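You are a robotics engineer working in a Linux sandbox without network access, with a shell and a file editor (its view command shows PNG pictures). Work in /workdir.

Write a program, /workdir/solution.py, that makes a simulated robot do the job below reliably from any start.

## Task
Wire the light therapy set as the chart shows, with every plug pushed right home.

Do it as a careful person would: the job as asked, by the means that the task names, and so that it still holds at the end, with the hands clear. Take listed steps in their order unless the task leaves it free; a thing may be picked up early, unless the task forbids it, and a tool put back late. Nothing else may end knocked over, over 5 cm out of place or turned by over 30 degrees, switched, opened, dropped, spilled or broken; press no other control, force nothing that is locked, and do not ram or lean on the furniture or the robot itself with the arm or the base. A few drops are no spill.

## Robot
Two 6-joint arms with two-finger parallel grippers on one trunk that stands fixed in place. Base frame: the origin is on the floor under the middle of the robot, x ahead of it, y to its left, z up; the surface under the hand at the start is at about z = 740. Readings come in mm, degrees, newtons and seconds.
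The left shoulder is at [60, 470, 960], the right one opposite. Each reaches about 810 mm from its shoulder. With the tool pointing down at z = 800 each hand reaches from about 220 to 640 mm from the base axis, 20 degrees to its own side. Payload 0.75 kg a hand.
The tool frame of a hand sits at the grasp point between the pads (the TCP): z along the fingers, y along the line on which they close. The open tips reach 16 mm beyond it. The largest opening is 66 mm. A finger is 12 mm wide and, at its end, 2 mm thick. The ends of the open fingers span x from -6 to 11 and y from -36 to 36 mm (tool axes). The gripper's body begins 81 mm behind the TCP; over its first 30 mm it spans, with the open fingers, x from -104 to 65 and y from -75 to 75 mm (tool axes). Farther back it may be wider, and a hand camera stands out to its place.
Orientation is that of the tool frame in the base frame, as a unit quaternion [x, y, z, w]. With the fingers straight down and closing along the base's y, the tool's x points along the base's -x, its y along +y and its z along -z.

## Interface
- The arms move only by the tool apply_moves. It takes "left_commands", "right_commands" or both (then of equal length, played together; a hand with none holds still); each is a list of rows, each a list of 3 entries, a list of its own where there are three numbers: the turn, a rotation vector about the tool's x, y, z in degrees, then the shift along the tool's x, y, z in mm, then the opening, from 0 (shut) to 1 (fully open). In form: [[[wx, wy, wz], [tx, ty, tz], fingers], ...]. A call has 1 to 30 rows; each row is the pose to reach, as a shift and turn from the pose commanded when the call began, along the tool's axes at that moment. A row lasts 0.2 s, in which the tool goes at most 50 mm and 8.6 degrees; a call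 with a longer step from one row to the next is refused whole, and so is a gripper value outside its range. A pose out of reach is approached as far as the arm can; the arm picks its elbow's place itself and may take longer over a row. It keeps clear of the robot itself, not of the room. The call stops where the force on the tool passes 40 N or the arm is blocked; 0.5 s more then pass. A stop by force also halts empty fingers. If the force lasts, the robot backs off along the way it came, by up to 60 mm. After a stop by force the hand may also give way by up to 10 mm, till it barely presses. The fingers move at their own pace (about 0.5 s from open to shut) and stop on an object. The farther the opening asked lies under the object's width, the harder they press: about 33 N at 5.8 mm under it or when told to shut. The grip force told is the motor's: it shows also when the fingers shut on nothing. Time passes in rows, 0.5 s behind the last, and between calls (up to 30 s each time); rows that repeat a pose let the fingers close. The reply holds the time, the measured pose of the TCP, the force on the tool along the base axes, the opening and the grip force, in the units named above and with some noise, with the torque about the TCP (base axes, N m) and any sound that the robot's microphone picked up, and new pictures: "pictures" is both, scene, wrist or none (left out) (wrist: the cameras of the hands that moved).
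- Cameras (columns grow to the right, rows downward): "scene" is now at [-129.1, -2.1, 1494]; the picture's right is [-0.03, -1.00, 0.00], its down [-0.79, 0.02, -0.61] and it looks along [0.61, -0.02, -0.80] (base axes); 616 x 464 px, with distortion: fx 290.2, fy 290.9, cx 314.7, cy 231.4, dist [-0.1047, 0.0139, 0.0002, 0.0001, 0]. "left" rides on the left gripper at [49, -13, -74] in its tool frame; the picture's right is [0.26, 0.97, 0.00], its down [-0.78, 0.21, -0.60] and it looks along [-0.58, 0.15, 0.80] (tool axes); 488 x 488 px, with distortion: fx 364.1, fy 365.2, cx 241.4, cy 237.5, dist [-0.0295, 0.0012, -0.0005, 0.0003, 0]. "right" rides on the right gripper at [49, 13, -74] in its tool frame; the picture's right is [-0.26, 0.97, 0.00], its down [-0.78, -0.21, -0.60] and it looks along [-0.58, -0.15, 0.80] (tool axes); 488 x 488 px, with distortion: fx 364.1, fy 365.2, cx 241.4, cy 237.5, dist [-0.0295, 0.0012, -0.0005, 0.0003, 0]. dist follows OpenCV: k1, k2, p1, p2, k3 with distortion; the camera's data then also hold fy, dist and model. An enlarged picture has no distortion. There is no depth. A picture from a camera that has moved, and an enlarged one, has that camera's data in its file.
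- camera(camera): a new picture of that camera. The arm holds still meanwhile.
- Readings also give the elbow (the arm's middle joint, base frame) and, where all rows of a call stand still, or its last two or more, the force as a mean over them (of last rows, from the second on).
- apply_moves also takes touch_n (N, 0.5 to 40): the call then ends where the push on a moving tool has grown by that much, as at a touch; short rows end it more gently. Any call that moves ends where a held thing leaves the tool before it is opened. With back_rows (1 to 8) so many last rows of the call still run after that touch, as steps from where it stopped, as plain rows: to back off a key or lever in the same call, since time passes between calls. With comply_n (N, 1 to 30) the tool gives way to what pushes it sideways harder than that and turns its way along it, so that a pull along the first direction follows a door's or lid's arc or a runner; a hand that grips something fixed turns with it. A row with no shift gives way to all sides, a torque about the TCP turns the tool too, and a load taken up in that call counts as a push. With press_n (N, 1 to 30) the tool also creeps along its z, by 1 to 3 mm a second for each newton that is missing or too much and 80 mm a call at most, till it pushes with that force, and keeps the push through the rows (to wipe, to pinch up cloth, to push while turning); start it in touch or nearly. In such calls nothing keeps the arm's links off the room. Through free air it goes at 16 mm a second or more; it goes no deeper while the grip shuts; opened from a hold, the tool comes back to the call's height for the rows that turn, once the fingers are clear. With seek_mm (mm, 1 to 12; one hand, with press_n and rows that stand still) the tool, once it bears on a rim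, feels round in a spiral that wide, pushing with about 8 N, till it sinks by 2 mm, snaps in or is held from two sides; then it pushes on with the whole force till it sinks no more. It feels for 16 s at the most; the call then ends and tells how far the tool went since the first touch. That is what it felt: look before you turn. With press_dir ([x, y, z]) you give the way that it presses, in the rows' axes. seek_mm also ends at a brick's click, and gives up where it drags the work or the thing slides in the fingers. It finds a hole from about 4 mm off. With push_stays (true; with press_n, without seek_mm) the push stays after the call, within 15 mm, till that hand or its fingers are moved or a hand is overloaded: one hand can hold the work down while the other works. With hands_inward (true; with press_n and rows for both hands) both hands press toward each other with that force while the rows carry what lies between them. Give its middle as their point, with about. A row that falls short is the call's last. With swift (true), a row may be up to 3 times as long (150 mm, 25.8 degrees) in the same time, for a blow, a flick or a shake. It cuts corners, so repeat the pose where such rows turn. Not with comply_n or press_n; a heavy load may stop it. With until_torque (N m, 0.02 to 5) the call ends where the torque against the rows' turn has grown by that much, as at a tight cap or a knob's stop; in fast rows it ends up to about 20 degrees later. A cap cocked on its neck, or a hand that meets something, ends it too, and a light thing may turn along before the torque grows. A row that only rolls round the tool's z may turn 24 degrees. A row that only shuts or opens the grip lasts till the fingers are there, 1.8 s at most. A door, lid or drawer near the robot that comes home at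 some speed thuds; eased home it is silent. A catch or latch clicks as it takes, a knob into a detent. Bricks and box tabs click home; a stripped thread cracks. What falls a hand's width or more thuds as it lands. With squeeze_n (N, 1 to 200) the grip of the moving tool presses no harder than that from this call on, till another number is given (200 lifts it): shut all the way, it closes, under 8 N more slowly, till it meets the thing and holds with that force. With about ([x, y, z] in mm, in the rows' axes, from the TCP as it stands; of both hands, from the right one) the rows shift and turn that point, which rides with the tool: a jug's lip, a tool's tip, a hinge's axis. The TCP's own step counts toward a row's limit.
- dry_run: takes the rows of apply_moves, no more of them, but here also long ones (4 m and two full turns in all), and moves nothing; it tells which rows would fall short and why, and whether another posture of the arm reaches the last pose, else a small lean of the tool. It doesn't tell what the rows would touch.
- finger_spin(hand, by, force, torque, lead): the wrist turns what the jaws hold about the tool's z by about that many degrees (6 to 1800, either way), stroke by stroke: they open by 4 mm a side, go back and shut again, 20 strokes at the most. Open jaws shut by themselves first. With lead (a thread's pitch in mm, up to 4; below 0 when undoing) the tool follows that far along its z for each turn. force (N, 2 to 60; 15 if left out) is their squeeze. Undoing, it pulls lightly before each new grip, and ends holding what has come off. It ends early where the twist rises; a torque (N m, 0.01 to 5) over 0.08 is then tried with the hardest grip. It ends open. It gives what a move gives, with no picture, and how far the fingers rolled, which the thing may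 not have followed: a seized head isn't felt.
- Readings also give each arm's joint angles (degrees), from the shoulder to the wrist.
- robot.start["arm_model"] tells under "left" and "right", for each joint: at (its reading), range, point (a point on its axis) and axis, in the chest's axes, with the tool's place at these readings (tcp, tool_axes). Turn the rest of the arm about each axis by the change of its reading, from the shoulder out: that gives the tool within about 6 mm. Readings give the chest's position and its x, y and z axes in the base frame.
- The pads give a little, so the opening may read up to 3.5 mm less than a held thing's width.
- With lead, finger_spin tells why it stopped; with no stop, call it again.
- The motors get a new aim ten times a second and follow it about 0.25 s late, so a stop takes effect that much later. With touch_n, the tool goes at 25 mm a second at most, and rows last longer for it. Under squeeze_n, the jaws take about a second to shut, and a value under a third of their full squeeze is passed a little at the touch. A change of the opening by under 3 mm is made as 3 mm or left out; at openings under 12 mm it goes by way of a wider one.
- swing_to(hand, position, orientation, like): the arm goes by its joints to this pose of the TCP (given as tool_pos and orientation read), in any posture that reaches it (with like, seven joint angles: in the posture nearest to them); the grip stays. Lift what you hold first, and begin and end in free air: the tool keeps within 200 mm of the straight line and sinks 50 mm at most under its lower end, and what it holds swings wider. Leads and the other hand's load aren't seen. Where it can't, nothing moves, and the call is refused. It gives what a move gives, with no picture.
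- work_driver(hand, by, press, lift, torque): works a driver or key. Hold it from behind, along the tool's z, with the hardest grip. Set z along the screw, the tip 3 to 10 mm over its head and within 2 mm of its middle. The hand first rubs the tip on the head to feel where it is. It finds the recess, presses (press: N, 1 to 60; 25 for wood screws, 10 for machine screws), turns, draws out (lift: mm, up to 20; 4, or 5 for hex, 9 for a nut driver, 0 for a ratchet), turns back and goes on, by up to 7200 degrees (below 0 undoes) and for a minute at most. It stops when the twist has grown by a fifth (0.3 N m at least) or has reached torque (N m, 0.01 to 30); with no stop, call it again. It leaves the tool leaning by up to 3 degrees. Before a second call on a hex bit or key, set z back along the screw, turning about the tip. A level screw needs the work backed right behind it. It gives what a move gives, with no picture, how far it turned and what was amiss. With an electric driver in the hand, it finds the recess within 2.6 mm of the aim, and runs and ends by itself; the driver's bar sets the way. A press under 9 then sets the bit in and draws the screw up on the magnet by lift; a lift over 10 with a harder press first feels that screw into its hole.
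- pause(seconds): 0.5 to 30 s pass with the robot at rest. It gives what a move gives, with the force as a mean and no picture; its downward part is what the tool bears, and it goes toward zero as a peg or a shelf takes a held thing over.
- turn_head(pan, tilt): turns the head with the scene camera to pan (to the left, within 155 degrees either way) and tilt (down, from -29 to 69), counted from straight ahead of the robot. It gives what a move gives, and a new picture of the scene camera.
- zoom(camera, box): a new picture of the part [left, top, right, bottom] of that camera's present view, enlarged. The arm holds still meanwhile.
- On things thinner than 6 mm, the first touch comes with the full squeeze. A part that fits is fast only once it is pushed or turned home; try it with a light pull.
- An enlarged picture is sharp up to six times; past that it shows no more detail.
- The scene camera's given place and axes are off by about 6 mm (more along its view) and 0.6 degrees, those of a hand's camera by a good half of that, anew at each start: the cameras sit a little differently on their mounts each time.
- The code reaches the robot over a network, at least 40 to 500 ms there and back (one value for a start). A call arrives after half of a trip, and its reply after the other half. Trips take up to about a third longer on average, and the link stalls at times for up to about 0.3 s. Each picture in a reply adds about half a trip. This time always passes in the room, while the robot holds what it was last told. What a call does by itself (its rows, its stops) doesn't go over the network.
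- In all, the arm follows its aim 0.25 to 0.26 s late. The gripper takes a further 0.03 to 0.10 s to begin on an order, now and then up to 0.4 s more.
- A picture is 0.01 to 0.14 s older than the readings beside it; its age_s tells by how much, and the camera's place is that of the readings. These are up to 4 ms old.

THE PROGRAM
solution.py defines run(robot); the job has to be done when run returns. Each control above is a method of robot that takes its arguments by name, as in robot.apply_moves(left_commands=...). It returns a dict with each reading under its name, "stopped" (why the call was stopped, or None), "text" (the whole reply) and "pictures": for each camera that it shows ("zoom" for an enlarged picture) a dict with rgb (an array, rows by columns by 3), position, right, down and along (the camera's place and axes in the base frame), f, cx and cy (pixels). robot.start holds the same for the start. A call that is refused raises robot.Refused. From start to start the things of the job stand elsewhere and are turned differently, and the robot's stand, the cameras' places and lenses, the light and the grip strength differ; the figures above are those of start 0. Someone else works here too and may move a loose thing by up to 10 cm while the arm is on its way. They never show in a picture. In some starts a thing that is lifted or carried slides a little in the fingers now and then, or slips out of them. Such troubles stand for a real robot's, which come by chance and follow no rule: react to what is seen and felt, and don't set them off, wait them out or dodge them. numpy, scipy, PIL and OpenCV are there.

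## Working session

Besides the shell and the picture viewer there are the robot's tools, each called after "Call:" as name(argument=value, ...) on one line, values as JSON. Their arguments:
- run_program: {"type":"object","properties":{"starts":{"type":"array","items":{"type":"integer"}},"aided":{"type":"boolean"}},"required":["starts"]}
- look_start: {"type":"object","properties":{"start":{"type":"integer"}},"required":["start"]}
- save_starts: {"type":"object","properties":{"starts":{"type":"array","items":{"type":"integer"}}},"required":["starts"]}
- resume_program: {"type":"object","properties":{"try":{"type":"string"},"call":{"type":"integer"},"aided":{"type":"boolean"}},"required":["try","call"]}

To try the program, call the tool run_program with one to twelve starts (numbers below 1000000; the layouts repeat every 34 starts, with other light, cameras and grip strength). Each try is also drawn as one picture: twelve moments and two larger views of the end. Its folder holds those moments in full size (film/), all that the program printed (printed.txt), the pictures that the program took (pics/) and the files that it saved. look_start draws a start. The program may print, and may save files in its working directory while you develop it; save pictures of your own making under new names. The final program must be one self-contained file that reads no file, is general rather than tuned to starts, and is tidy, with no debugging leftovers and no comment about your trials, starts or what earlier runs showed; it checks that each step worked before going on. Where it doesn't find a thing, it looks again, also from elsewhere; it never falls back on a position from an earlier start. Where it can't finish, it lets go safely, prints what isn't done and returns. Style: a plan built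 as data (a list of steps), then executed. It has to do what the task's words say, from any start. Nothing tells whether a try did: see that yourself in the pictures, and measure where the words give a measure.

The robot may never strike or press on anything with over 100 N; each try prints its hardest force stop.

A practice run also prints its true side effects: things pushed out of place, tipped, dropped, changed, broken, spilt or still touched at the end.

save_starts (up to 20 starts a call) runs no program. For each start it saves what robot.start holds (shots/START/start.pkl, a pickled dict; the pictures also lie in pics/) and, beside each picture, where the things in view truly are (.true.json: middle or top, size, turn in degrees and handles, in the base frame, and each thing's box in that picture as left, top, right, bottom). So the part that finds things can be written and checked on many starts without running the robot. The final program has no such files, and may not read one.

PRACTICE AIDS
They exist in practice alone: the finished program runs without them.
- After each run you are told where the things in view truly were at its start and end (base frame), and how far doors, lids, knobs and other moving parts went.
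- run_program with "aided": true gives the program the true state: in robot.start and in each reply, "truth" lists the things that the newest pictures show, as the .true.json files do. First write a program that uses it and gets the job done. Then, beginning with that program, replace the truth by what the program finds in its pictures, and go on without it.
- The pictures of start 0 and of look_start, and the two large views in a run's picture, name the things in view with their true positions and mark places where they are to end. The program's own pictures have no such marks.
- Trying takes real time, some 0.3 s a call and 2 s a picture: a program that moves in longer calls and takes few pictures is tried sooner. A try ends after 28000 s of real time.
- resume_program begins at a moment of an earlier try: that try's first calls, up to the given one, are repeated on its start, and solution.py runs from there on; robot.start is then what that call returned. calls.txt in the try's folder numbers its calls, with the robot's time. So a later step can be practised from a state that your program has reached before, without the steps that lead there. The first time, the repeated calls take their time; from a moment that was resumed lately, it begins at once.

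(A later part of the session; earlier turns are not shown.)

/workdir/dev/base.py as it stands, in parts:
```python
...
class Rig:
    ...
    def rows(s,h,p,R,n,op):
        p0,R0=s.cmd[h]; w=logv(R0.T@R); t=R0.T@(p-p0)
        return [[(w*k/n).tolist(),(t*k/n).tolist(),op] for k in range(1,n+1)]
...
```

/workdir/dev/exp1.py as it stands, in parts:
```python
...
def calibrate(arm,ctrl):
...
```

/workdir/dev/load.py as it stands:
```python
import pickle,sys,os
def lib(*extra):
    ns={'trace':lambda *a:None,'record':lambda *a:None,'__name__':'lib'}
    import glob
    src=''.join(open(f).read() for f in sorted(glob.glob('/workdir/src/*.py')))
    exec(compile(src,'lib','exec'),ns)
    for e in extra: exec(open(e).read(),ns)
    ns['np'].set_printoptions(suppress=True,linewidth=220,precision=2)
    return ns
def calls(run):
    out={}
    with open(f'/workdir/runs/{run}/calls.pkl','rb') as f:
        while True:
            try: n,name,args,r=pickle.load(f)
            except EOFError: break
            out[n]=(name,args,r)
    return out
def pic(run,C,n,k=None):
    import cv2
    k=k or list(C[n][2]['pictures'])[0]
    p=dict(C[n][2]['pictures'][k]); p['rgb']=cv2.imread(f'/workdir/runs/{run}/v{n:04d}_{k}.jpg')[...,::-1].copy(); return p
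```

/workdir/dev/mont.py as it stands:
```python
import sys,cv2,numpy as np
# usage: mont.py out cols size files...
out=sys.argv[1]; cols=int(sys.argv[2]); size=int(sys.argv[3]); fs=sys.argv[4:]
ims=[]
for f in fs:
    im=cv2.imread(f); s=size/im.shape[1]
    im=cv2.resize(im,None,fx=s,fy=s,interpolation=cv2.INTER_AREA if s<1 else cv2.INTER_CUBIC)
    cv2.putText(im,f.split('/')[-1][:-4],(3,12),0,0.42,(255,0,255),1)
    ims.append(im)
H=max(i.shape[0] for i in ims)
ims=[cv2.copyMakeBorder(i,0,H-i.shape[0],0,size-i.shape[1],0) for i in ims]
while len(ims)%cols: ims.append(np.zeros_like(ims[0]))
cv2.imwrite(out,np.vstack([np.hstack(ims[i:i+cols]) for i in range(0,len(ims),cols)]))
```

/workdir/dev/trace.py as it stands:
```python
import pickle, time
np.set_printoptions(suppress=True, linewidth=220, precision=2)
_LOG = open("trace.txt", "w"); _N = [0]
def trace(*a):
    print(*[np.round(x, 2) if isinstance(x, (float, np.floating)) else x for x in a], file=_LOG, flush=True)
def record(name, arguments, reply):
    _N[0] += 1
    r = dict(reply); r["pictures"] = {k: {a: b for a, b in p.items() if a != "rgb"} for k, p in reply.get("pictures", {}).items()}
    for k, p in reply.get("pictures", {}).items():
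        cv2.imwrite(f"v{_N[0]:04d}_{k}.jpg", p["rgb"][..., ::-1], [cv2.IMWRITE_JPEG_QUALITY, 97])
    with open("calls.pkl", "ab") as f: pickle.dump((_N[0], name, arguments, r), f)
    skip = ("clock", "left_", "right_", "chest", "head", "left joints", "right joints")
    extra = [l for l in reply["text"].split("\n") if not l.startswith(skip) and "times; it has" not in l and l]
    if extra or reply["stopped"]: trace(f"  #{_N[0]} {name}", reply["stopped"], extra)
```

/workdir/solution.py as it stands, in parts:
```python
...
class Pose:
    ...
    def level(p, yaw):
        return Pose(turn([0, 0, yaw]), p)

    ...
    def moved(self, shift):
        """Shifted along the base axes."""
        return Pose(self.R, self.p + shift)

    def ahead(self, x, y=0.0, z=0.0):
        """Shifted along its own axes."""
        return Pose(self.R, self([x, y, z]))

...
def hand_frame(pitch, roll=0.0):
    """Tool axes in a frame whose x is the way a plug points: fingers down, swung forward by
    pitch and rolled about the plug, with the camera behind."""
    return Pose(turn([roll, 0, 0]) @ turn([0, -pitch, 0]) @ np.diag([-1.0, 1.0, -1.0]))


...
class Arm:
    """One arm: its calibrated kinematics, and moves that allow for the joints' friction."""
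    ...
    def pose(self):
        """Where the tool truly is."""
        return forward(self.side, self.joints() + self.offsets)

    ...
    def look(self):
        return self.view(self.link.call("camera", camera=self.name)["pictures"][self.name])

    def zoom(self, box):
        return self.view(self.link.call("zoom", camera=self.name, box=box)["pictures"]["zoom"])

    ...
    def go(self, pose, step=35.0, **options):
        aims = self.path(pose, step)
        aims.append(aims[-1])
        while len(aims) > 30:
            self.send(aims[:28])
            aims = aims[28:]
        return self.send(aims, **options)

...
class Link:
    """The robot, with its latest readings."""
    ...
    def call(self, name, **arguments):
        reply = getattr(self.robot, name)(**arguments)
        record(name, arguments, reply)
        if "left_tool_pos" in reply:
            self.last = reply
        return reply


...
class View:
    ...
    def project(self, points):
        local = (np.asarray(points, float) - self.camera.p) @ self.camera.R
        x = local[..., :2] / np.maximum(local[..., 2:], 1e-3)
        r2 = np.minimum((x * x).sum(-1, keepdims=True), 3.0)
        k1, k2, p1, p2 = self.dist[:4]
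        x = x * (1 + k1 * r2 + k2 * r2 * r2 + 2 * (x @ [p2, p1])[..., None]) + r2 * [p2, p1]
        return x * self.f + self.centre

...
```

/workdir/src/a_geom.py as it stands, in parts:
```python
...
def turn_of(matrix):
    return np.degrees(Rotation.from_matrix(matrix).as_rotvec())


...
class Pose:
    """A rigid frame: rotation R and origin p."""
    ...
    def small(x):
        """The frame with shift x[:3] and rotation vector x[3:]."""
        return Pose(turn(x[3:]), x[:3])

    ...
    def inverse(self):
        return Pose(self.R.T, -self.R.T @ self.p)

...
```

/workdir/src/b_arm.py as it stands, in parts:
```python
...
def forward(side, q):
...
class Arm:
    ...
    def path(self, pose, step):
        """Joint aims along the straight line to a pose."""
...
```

View /workdir/dev/m.png

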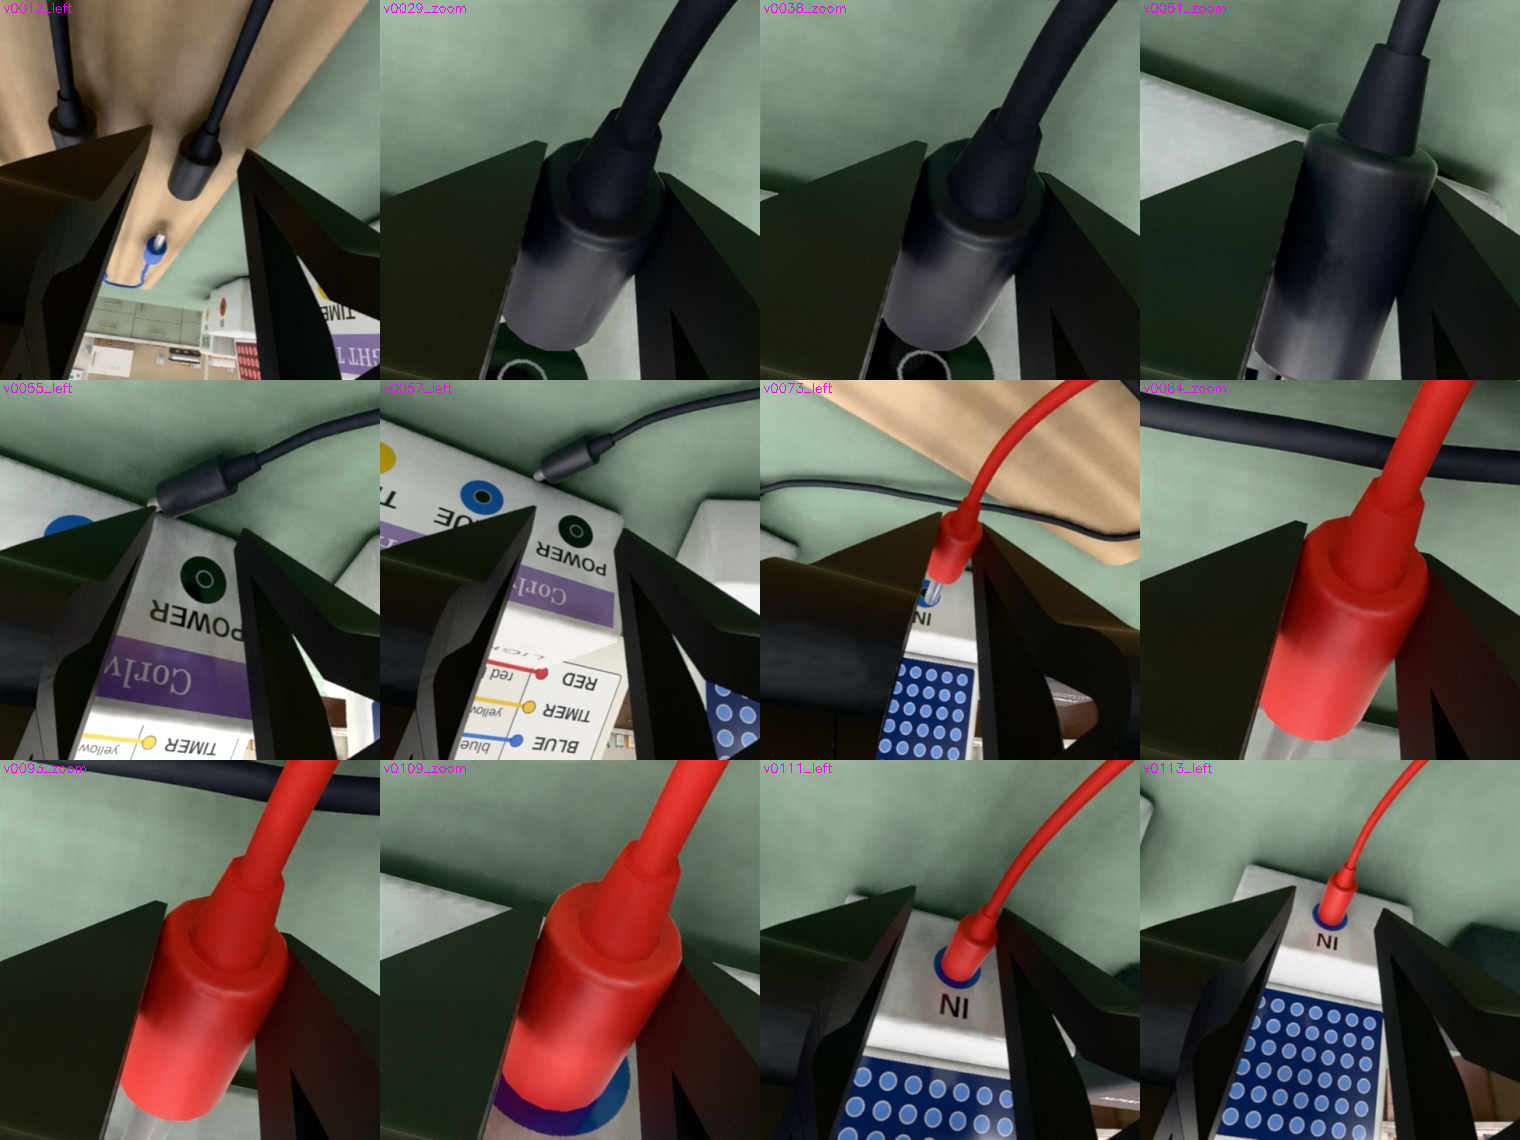

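View /workdir/runs/011_start12/film.png

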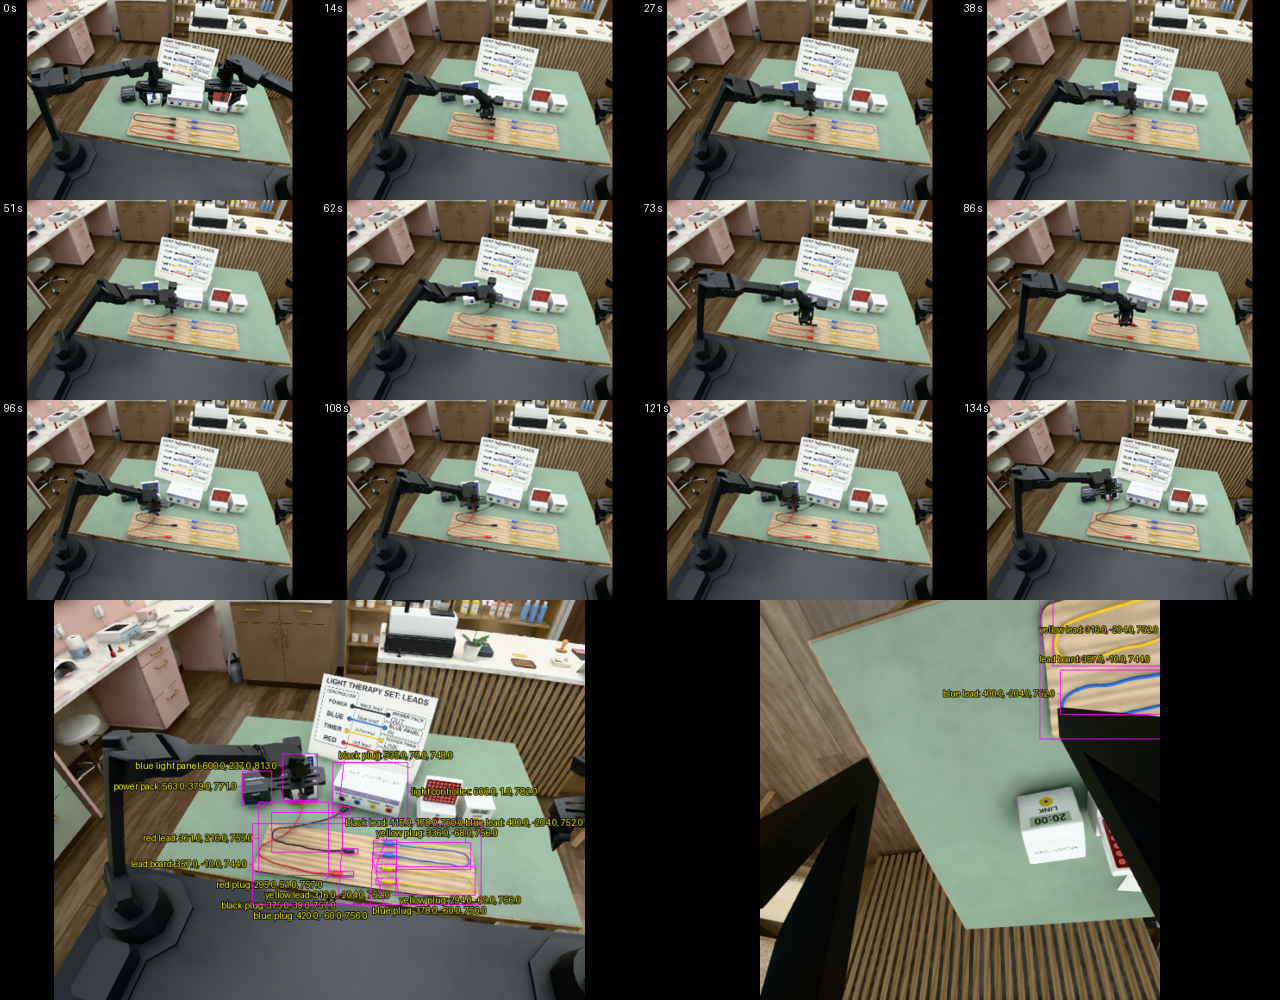

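```bash
cd /workdir && cat > dev/t7.py <<'E'
import sys; sys.path.insert(0,'/workdir/dev')
from load import *
globals().update(lib('/workdir/dev/exp1.py'))
C=calls('011_start12')
def reading(r,n='left'): return Pose(Rotation.from_quat(r[n+'_orientation']).as_matrix(), r[n+'_tool_pos'])
import pickle
st=pickle.load(open('shots/12/start.pkl','rb'))
cmd=reading(st); rows=[]
def jac6(q):
    P=forward(1,q); J=[]
    for j in range(6):
        Q=forward(1,q+np.eye(6)[j]*.01); J.append(np.r_[(Q.p-P.p)/1000,np.radians(turn_of(Q.R@P.R.T))]/np.radians(.01))
    return np.array(J).T
for n in sorted(C):
    name,a,r=C[n]
    if name=='apply_moves' and 'left_commands' in a:
        w,t,_=a['left_commands'][-1]; cmd=cmd*Pose.small(np.r_[t,w])
        near=np.delete(r['left_joint angles'],2); q=inverse(1,reading(r),near); qa=inverse(1,cmd,near)
        tau=-jac6(q).T@np.r_[r['left_wrist_force'],r['left_wrist_torque']]
        rows.append(np.r_[n,qa-q,tau])
R=np.array(rows)
for j in range(6):
    A=np.c_[R[:,1+j],np.ones(len(R))]; x=np.linalg.lstsq(A,R[:,7+j],rcond=None)[0]
    B=np.c_[R[:,7+j],np.ones(len(R))]; y=np.linalg.lstsq(B,R[:,1+j],rcond=None)[0]
    print(j+1,x,1/y[0],np.std(A@x-R[:,7+j]),np.std(B@y-R[:,1+j]))
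for r in R:
    if 30<=r[0]<=52 or 85<=r[0]<=108: print(r)
E
python3 dev/t7.py
```

```text
1 [1.17 0.22] 1.3954133451215411 0.6304120963593594 0.4925481190376248
2 [ 0.64 -0.53] 4.851062544331127 0.8737989964349984 0.49740038301709344
3 [ 4.1 -1.8] 7.034326891425087 1.4139968673692718 0.2632924622210481
4 [ 0.69 -0.04] 0.8191394387519281 0.2619903954946594 0.3474186207958655
5 [ 1.46 -0.74] 5.717570517970339 1.1336486653937647 0.39300638216109884
6 [ 0.04 -0.05] 1.1272742156969835 0.07741346525901718 0.37354155543223994
[30.   -0.22  0.06  0.2  -0.42 -0.54  0.62  0.04 -0.15 -2.48 -0.25 -1.69  0.09]
[31.   -0.24  0.01  0.23 -0.41 -0.43 -0.3   0.51 -0.21 -2.56 -0.38 -1.8  -0.13]
[32.   -0.2   0.08  0.04 -0.48 -0.46  0.3   0.77 -0.42 -3.19 -0.29 -2.32 -0.03]
[33.   -0.34 -0.04  0.29 -0.28 -0.52 -0.17  0.48 -0.49 -3.25 -0.4  -2.22 -0.03]
[34.   -0.37  0.11  0.18 -0.3  -0.55 -0.16  1.   -0.42 -2.91 -0.2  -2.05 -0.06]
[35.   -0.33 -0.    0.16 -0.41 -0.43  0.01  0.78 -1.19 -3.44 -0.34 -2.15 -0.03]
[36.   -0.4   0.15 -0.16 -0.33 -0.29 -0.04  0.28 -0.7  -3.04 -0.42 -2.04 -0.04]
[37.   -0.44  0.05 -0.01 -0.62 -0.45  0.04 -0.3  -0.85 -3.82 -0.65 -2.44 -0.06]
[39.   -0.89 -0.05 -0.05 -1.15 -0.65  0.21 -1.29 -0.06 -1.63 -0.6  -1.15 -0.12]
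[40.   -1.38 -0.18 -0.03 -1.62 -1.    0.36 -1.7  -0.67 -3.61 -1.04 -2.23 -0.09]
[41.   -1.39 -0.16 -0.05 -1.61 -0.99  0.34 -1.65 -0.31 -3.46 -1.08 -2.27 -0.14]
[42.   -1.93 -0.25 -0.17 -1.89 -1.22  0.27 -2.39 -0.9  -3.76 -1.37 -2.17 -0.22]
[43.   -1.93 -0.25 -0.18 -1.89 -1.22  0.27 -2.6  -1.   -3.85 -1.4  -2.2  -0.2 ]
[44.   -2.44 -0.28 -0.41 -2.2  -1.29  0.21 -3.29 -0.66 -3.3  -1.4  -1.91 -0.11]
[45.   -2.44 -0.27 -0.42 -2.2  -1.29  0.2  -3.58 -0.54 -3.35 -1.48 -1.97 -0.1 ]
[46.   -2.98 -0.37 -0.55 -2.29 -1.46  0.47 -3.26 -0.44 -4.23 -1.42 -2.81 -0.05]
[47.   -3.57 -0.39 -0.75 -2.54 -1.69  0.34 -4.09 -2.24 -6.39 -2.02 -3.6  -0.04]
[48.   -3.76 -0.47 -0.83 -1.82 -0.9   0.11 -5.31 -1.91 -3.92 -1.76 -1.73 -0.01]
[49.   -3.78 -0.26 -1.22 -1.54 -0.69 -0.44 -3.35 -2.46 -5.6  -1.68 -2.99 -0.08]
[50.   -3.26 -0.38 -0.94 -1.98 -0.85  0.21 -3.54 -3.41 -6.14 -1.82 -3.09 -0.09]
[52.    0.12  0.05  0.18 -0.36 -0.51  0.14  0.97 -1.51 -3.83 -0.32 -2.67 -0.05]
[85.   -0.24  0.25  0.35 -0.33  0.13  0.18 -0.54  0.74  1.04 -0.03  0.45 -0.07]
[86.   -0.25  0.42 -0.3  -0.38 -0.09 -0.02  0.47 -0.57 -3.   -0.38 -1.65 -0.06]
[87.   -0.27  0.27 -0.01 -0.58 -0.45  0.47  0.28 -0.43 -2.82 -0.28 -1.73  0.04]
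[88.   -0.4   0.24 -0.2  -0.39 -0.02 -0.27  0.33 -0.15 -2.44 -0.5  -1.44 -0.18]
[89.   -0.28  0.28 -0.32 -0.36  0.1  -0.2   0.19 -0.34 -2.13 -0.44 -1.2  -0.16]
[90.   -0.39  0.28 -0.21 -0.41 -0.03 -0.23  0.18 -0.52 -2.75 -0.5  -1.5  -0.12]
[91.   -0.5   0.28 -0.2  -0.36 -0.13 -0.12  0.32 -0.31 -2.85 -0.39 -1.62 -0.06]
[92.   -0.61  0.31 -0.28 -0.32 -0.14 -0.38  0.46 -0.31 -3.12 -0.37 -1.85 -0.06]
[94.   -0.93  0.23 -0.32 -1.03 -0.12  0.49 -0.92 -0.28 -2.99 -0.7  -1.55  0.06]
[95.   -1.44  0.14 -0.31 -1.56 -0.37  0.55 -1.62 -1.28 -4.   -1.01 -1.8  -0.04]
[96.   -1.45  0.15 -0.33 -1.55 -0.37  0.53 -1.33 -1.56 -4.19 -0.97 -1.88 -0.03]
[97.   -1.99  0.04 -0.34 -2.   -0.61  0.46 -3.07 -0.52 -4.13 -1.5  -1.89 -0.08]
[98.   -1.98  0.04 -0.34 -2.   -0.61  0.46 -1.78 -0.92 -4.51 -1.29 -2.19 -0.11]
[99.   -2.5   0.03 -0.57 -2.31 -0.55  0.47 -2.67 -1.09 -4.34 -1.51 -1.92 -0.11]
[100.    -2.51   0.04  -0.58  -2.31  -0.54   0.46  -3.54  -1.01  -3.89  -1.71  -1.64  -0.17]
[101.    -3.07  -0.15  -0.52  -2.35  -0.85   0.45  -3.36  -0.93  -4.3   -1.67  -1.83  -0.04]
[102.    -3.64  -0.16  -0.72  -2.52  -0.8    0.32  -4.32  -0.83  -4.77  -1.91  -2.21  -0.04]
[103.    -2.7   -0.15  -0.29  -1.95  -0.27   0.82  -2.99  -1.8   -3.45  -1.38  -1.15  -0.02]
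[104.    -3.33  -0.02  -0.69  -2.09  -0.5    0.34  -3.51  -1.23  -4.75  -1.76  -2.19  -0.16]
[105.    -3.75  -0.17  -0.79  -2.11  -0.56  -0.29  -4.25  -1.58  -5.14  -2.03  -2.23  -0.14]
[106.    -4.42  -0.47  -0.72  -2.95  -0.93   0.35  -3.66  -2.99  -6.07  -2.03  -2.75  -0.16]
[108.     1.08   0.67  -0.36   0.37   0.44   0.39   2.25   0.56  -1.19   0.77  -1.     0.24]
```

```bash
cd /workdir
cat > dev/run5.py <<'E'
def run(robot):
    link=Link(robot); L,R=Arm(link,'left'),Arm(link,'right')
    for a in (L,R): a.go(Pose(p=[250,380*a.side,1050])*hand_frame(0))
    link.call('turn_head',pan=0,tilt=50)
    for box in ([30,140,338,372],[290,140,598,372],[205,220,410,375],[205,140,410,295]):
        link.call('zoom',camera='scene',box=box)
    ctrl=Pose.level([530,0,740],0)
    D=dict(pack=Pose.level([563,379,740],20).ahead(-50),blue=Pose.level([560,218,740],19).ahead(-42.5),red=Pose.level([567,-214,740],-1).ahead(-42.5),timer=Pose.level([585,-336,740],3).ahead(-42.5))
    P=dict(black=Pose.level([419,37,756.5],-90),red=Pose.level([335,36,756.5],-90),blue=Pose.level([420,-56,756.5],90),yellow=Pose.level([336,-56,756.5],90))
    for a,devs,plugs in ((L,('blue','pack'),('black','red')),(R,('red','timer'),('blue','yellow'))):
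        calibrate(a,ctrl); trace(a.name,'offsets',a.offsets.tolist(),a.mount.tolist())
        for d in devs:
            for (x,z,pitch) in ((-150,130,12),(-110,70,12),(-70,45,15)):
                a.go(D[d].ahead(x,0,z)*hand_frame(pitch)); a.look(); trace(_N[0],d,x,z,pitch)
            a.zoom([124,124,364,364]); a.go(D[d].ahead(-150,0,130)*hand_frame(12))
        for p in plugs:
            for (pitch,yaw,back) in ((-15,45,45),(0,0,40),(25,0,60),(25,0,25)):
                a.go((P[p].ahead(-10)*Pose.level([0,0,0],yaw*a.side)*hand_frame(pitch)).ahead(0,0,-12-back))
                v=a.look(); u=v.project(P[p].ahead(-8).p); a.zoom([float(u[0]-80),float(u[1]-80),float(u[0]+80),float(u[1]+80)]); trace(_N[0],p,pitch,yaw,back)
            a.go(a.pose().moved([0,0,50]))
        a.go(Pose(p=[250,380*a.side,1050])*hand_frame(0))
E
cat src/*.py dev/trace.py dev/exp1.py dev/run5.py > solution.py
```

```text
(no output)
```

Call:
run_program(starts=[12], aided=true)

```text
start 12: the program ran to its end; ended at 143 s after 125 calls; force stops 0; side effects: none; picture: runs/012_start12/film.png
truly, at the start (base frame, mm): red lead middle [314.0, 183.0, 752.0]; red plug middle [294.0, 39.0, 756.0], turned -55.0 degrees; red plug middle [335.0, 40.0, 756.0], turned -5.0 degrees; yellow lead middle [316.0, -204.0, 752.0]; yellow plug middle [294.0, -69.0, 756.0], turned -174.0 degrees; yellow plug middle [336.0, -68.0, 756.0], turned -166.0 degrees; black lead middle [398.0, 184.0, 752.0]; black plug middle [377.0, 50.0, 756.0], turned -30.0 degrees; black plug middle [419.0, 51.0, 756.0], turned -92.0 degrees; blue lead middle [400.0, -204.0, 752.0]; blue plug middle [378.0, -60.0, 756.0], turned -5.0 degrees; blue plug middle [420.0, -60.0, 756.0], turned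 -172.0 degrees; lead board middle [357.0, -10.0, 744.0], turned -90.0 degrees; blue light panel middle [560.0, 218.0, 813.0], turned -71.0 degrees; red light panel middle [567.0, -214.0, 813.0], turned -91.0 degrees; light controller middle [590.0, 0.0, 782.0], turned -90.0 degrees
truly, at the end (base frame, mm): red lead middle [314.0, 183.0, 752.0]; red plug middle [294.0, 39.0, 756.0], turned -55.0 degrees; red plug middle [335.0, 40.0, 756.0], turned -5.0 degrees; yellow lead middle [316.0, -204.0, 752.0]; yellow plug middle [294.0, -69.0, 756.0], turned -174.0 degrees; yellow plug middle [336.0, -68.0, 756.0], turned -166.0 degrees; black lead middle [398.0, 184.0, 752.0]; black plug middle [377.0, 50.0, 756.0], turned -30.0 degrees; black plug middle [419.0, 51.0, 756.0], turned -92.0 degrees; blue lead middle [400.0, -204.0, 752.0]; blue plug middle [378.0, -60.0, 756.0], turned -5.0 degrees; blue plug middle [420.0, -60.0, 756.0], turned -172.0 degrees; power pack middle [563.0, 379.0, 771.0], turned -70.0 degrees; session timer middle [585.0, -336.0, 782.0], turned -87.0 degrees; blue light panel middle [560.0, 218.0, 813.0], turned -71.0 degrees
```

```bash
cd /workdir/runs/012_start12 && grep -v "camera None\|zoom None" trace.txt | cut -c1-200 | grep -v "^cal" ; ls *.jpg | tr '\n' ' '; python3 ../../dev/mont.py ../../dev/m.png 2 616 $(ls *zoom.jpg | head -4)
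```

```text
left offsets [-1.651690076435791, -0.28065109195165566, 0.7652015029999024, 4.524421826865916, -0.280382658393807, -1.4072430203695092] [1.9357969235593695, -2.023171552887896, 0.007567420018244526, 0
25 blue -150 130 12
27 blue -110 70 12
29 blue -70 45 15
33 pack -150 130 12
35 pack -110 70 12
37 pack -70 45 15
42 black -15 45 45
45 black 0 0 40
48 black 25 0 60
51 black 25 0 25
55 red -15 45 45
58 red 0 0 40
61 red 25 0 60
64 red 25 0 25
right offsets [1.96721144133784, 1.0033302155937944, -0.3084841171346204, -5.906447831464877, -0.7758928154198429, 2.0692727096130437] [-0.9930516721516366, 0.12574355803618145, -1.928071184851644, 0.
84 red -150 130 12
86 red -110 70 12
88 red -70 45 15
92 timer -150 130 12
94 timer -110 70 12
96 timer -70 45 15
101 blue -15 45 45
104 blue 0 0 40
107 blue 25 0 60
110 blue 25 0 25
114 yellow -15 45 45
117 yellow 0 0 40
120 yellow 25 0 60
123 yellow 25 0 25
v0003_scene.jpg v0004_zoom.jpg v0005_zoom.jpg v0006_zoom.jpg v0007_zoom.jpg v0009_left.jpg v0011_left.jpg v0013_left.jpg v0015_left.jpg v0017_left.jpg v0019_left.jpg v0021_left.jpg v0023_left.jpg v0025_left.jpg v0027_left.jpg v0029_left.jpg v0030_zoom.jpg v0033_left.jpg v0035_left.jpg v0037_left.jpg v0038_zoom.jpg v0041_left.jpg v0042_zoom.jpg v0044_left.jpg v0045_zoom.jpg v0047_left.jpg v0048_zoom.jpg v0050_left.jpg v0051_zoom.jpg v0054_left.jpg v0055_zoom.jpg v0057_left.jpg v0058_zoom.jpg v0060_left.jpg v0061_zoom.jpg v0063_left.jpg v0064_zoom.jpg v0068_right.jpg v0070_right.jpg v0072_right.jpg v0074_right.jpg v0076_right.jpg v0078_right.jpg v0080_right.jpg v0082_right.jpg v0084_right.jpg v0086_right.jpg v0088_right.jpg v0089_zoom.jpg v0092_right.jpg v0094_right.jpg v0096_right.jpg v0097_zoom.jpg v0100_right.jpg v0101_zoom.jpg v0103_right.jpg v0104_zoom.jpg v0106_right.jpg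 v0107_zoom.jpg v0109_right.jpg v0110_zoom.jpg v0113_right.jpg v0114_zoom.jpg v0116_right.jpg v0117_zoom.jpg v0119_right.jpg v0120_zoom.jpg v0122_right.jpg v0123_zoom.jpg 
```

View /workdir/dev/m.png

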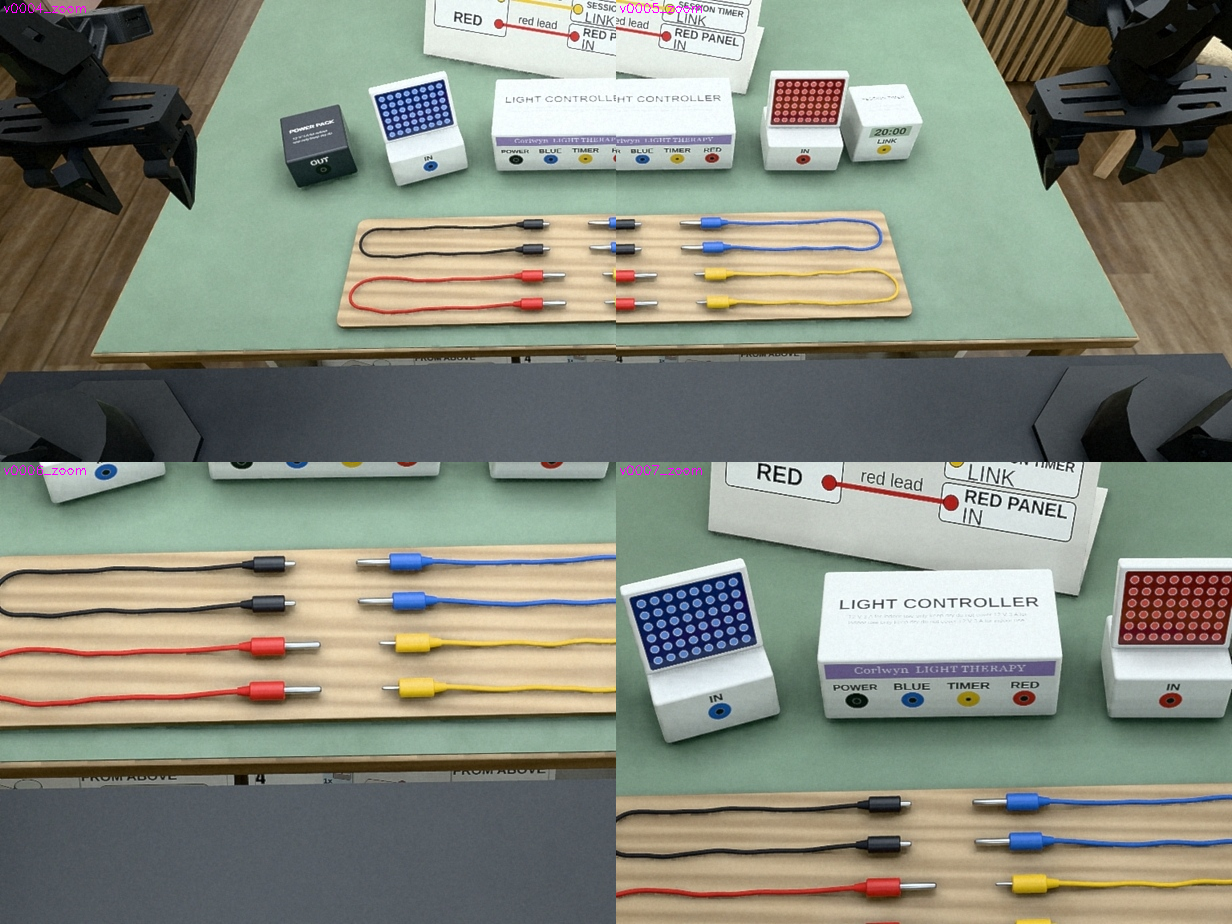

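```bash
cd /workdir/runs/012_start12 && python3 ../../dev/mont.py ../../dev/m.png 4 380 v0025_left.jpg v0027_left.jpg v0029_left.jpg v0030_zoom.jpg v0033_left.jpg v0035_left.jpg v0037_left.jpg v0038_zoom.jpg v0092_right.jpg v0094_right.jpg v0096_right.jpg v0097_zoom.jpg; python3 ../../dev/mont.py ../../dev/m2.png 4 380 v0042_zoom.jpg v0045_zoom.jpg v0048_zoom.jpg v0051_zoom.jpg v0055_zoom.jpg v0058_zoom.jpg v0061_zoom.jpg v0064_zoom.jpg v0114_zoom.jpg v0117_zoom.jpg v0119_right.jpg v0123_zoom.jpg
```

```text
(no output)
```

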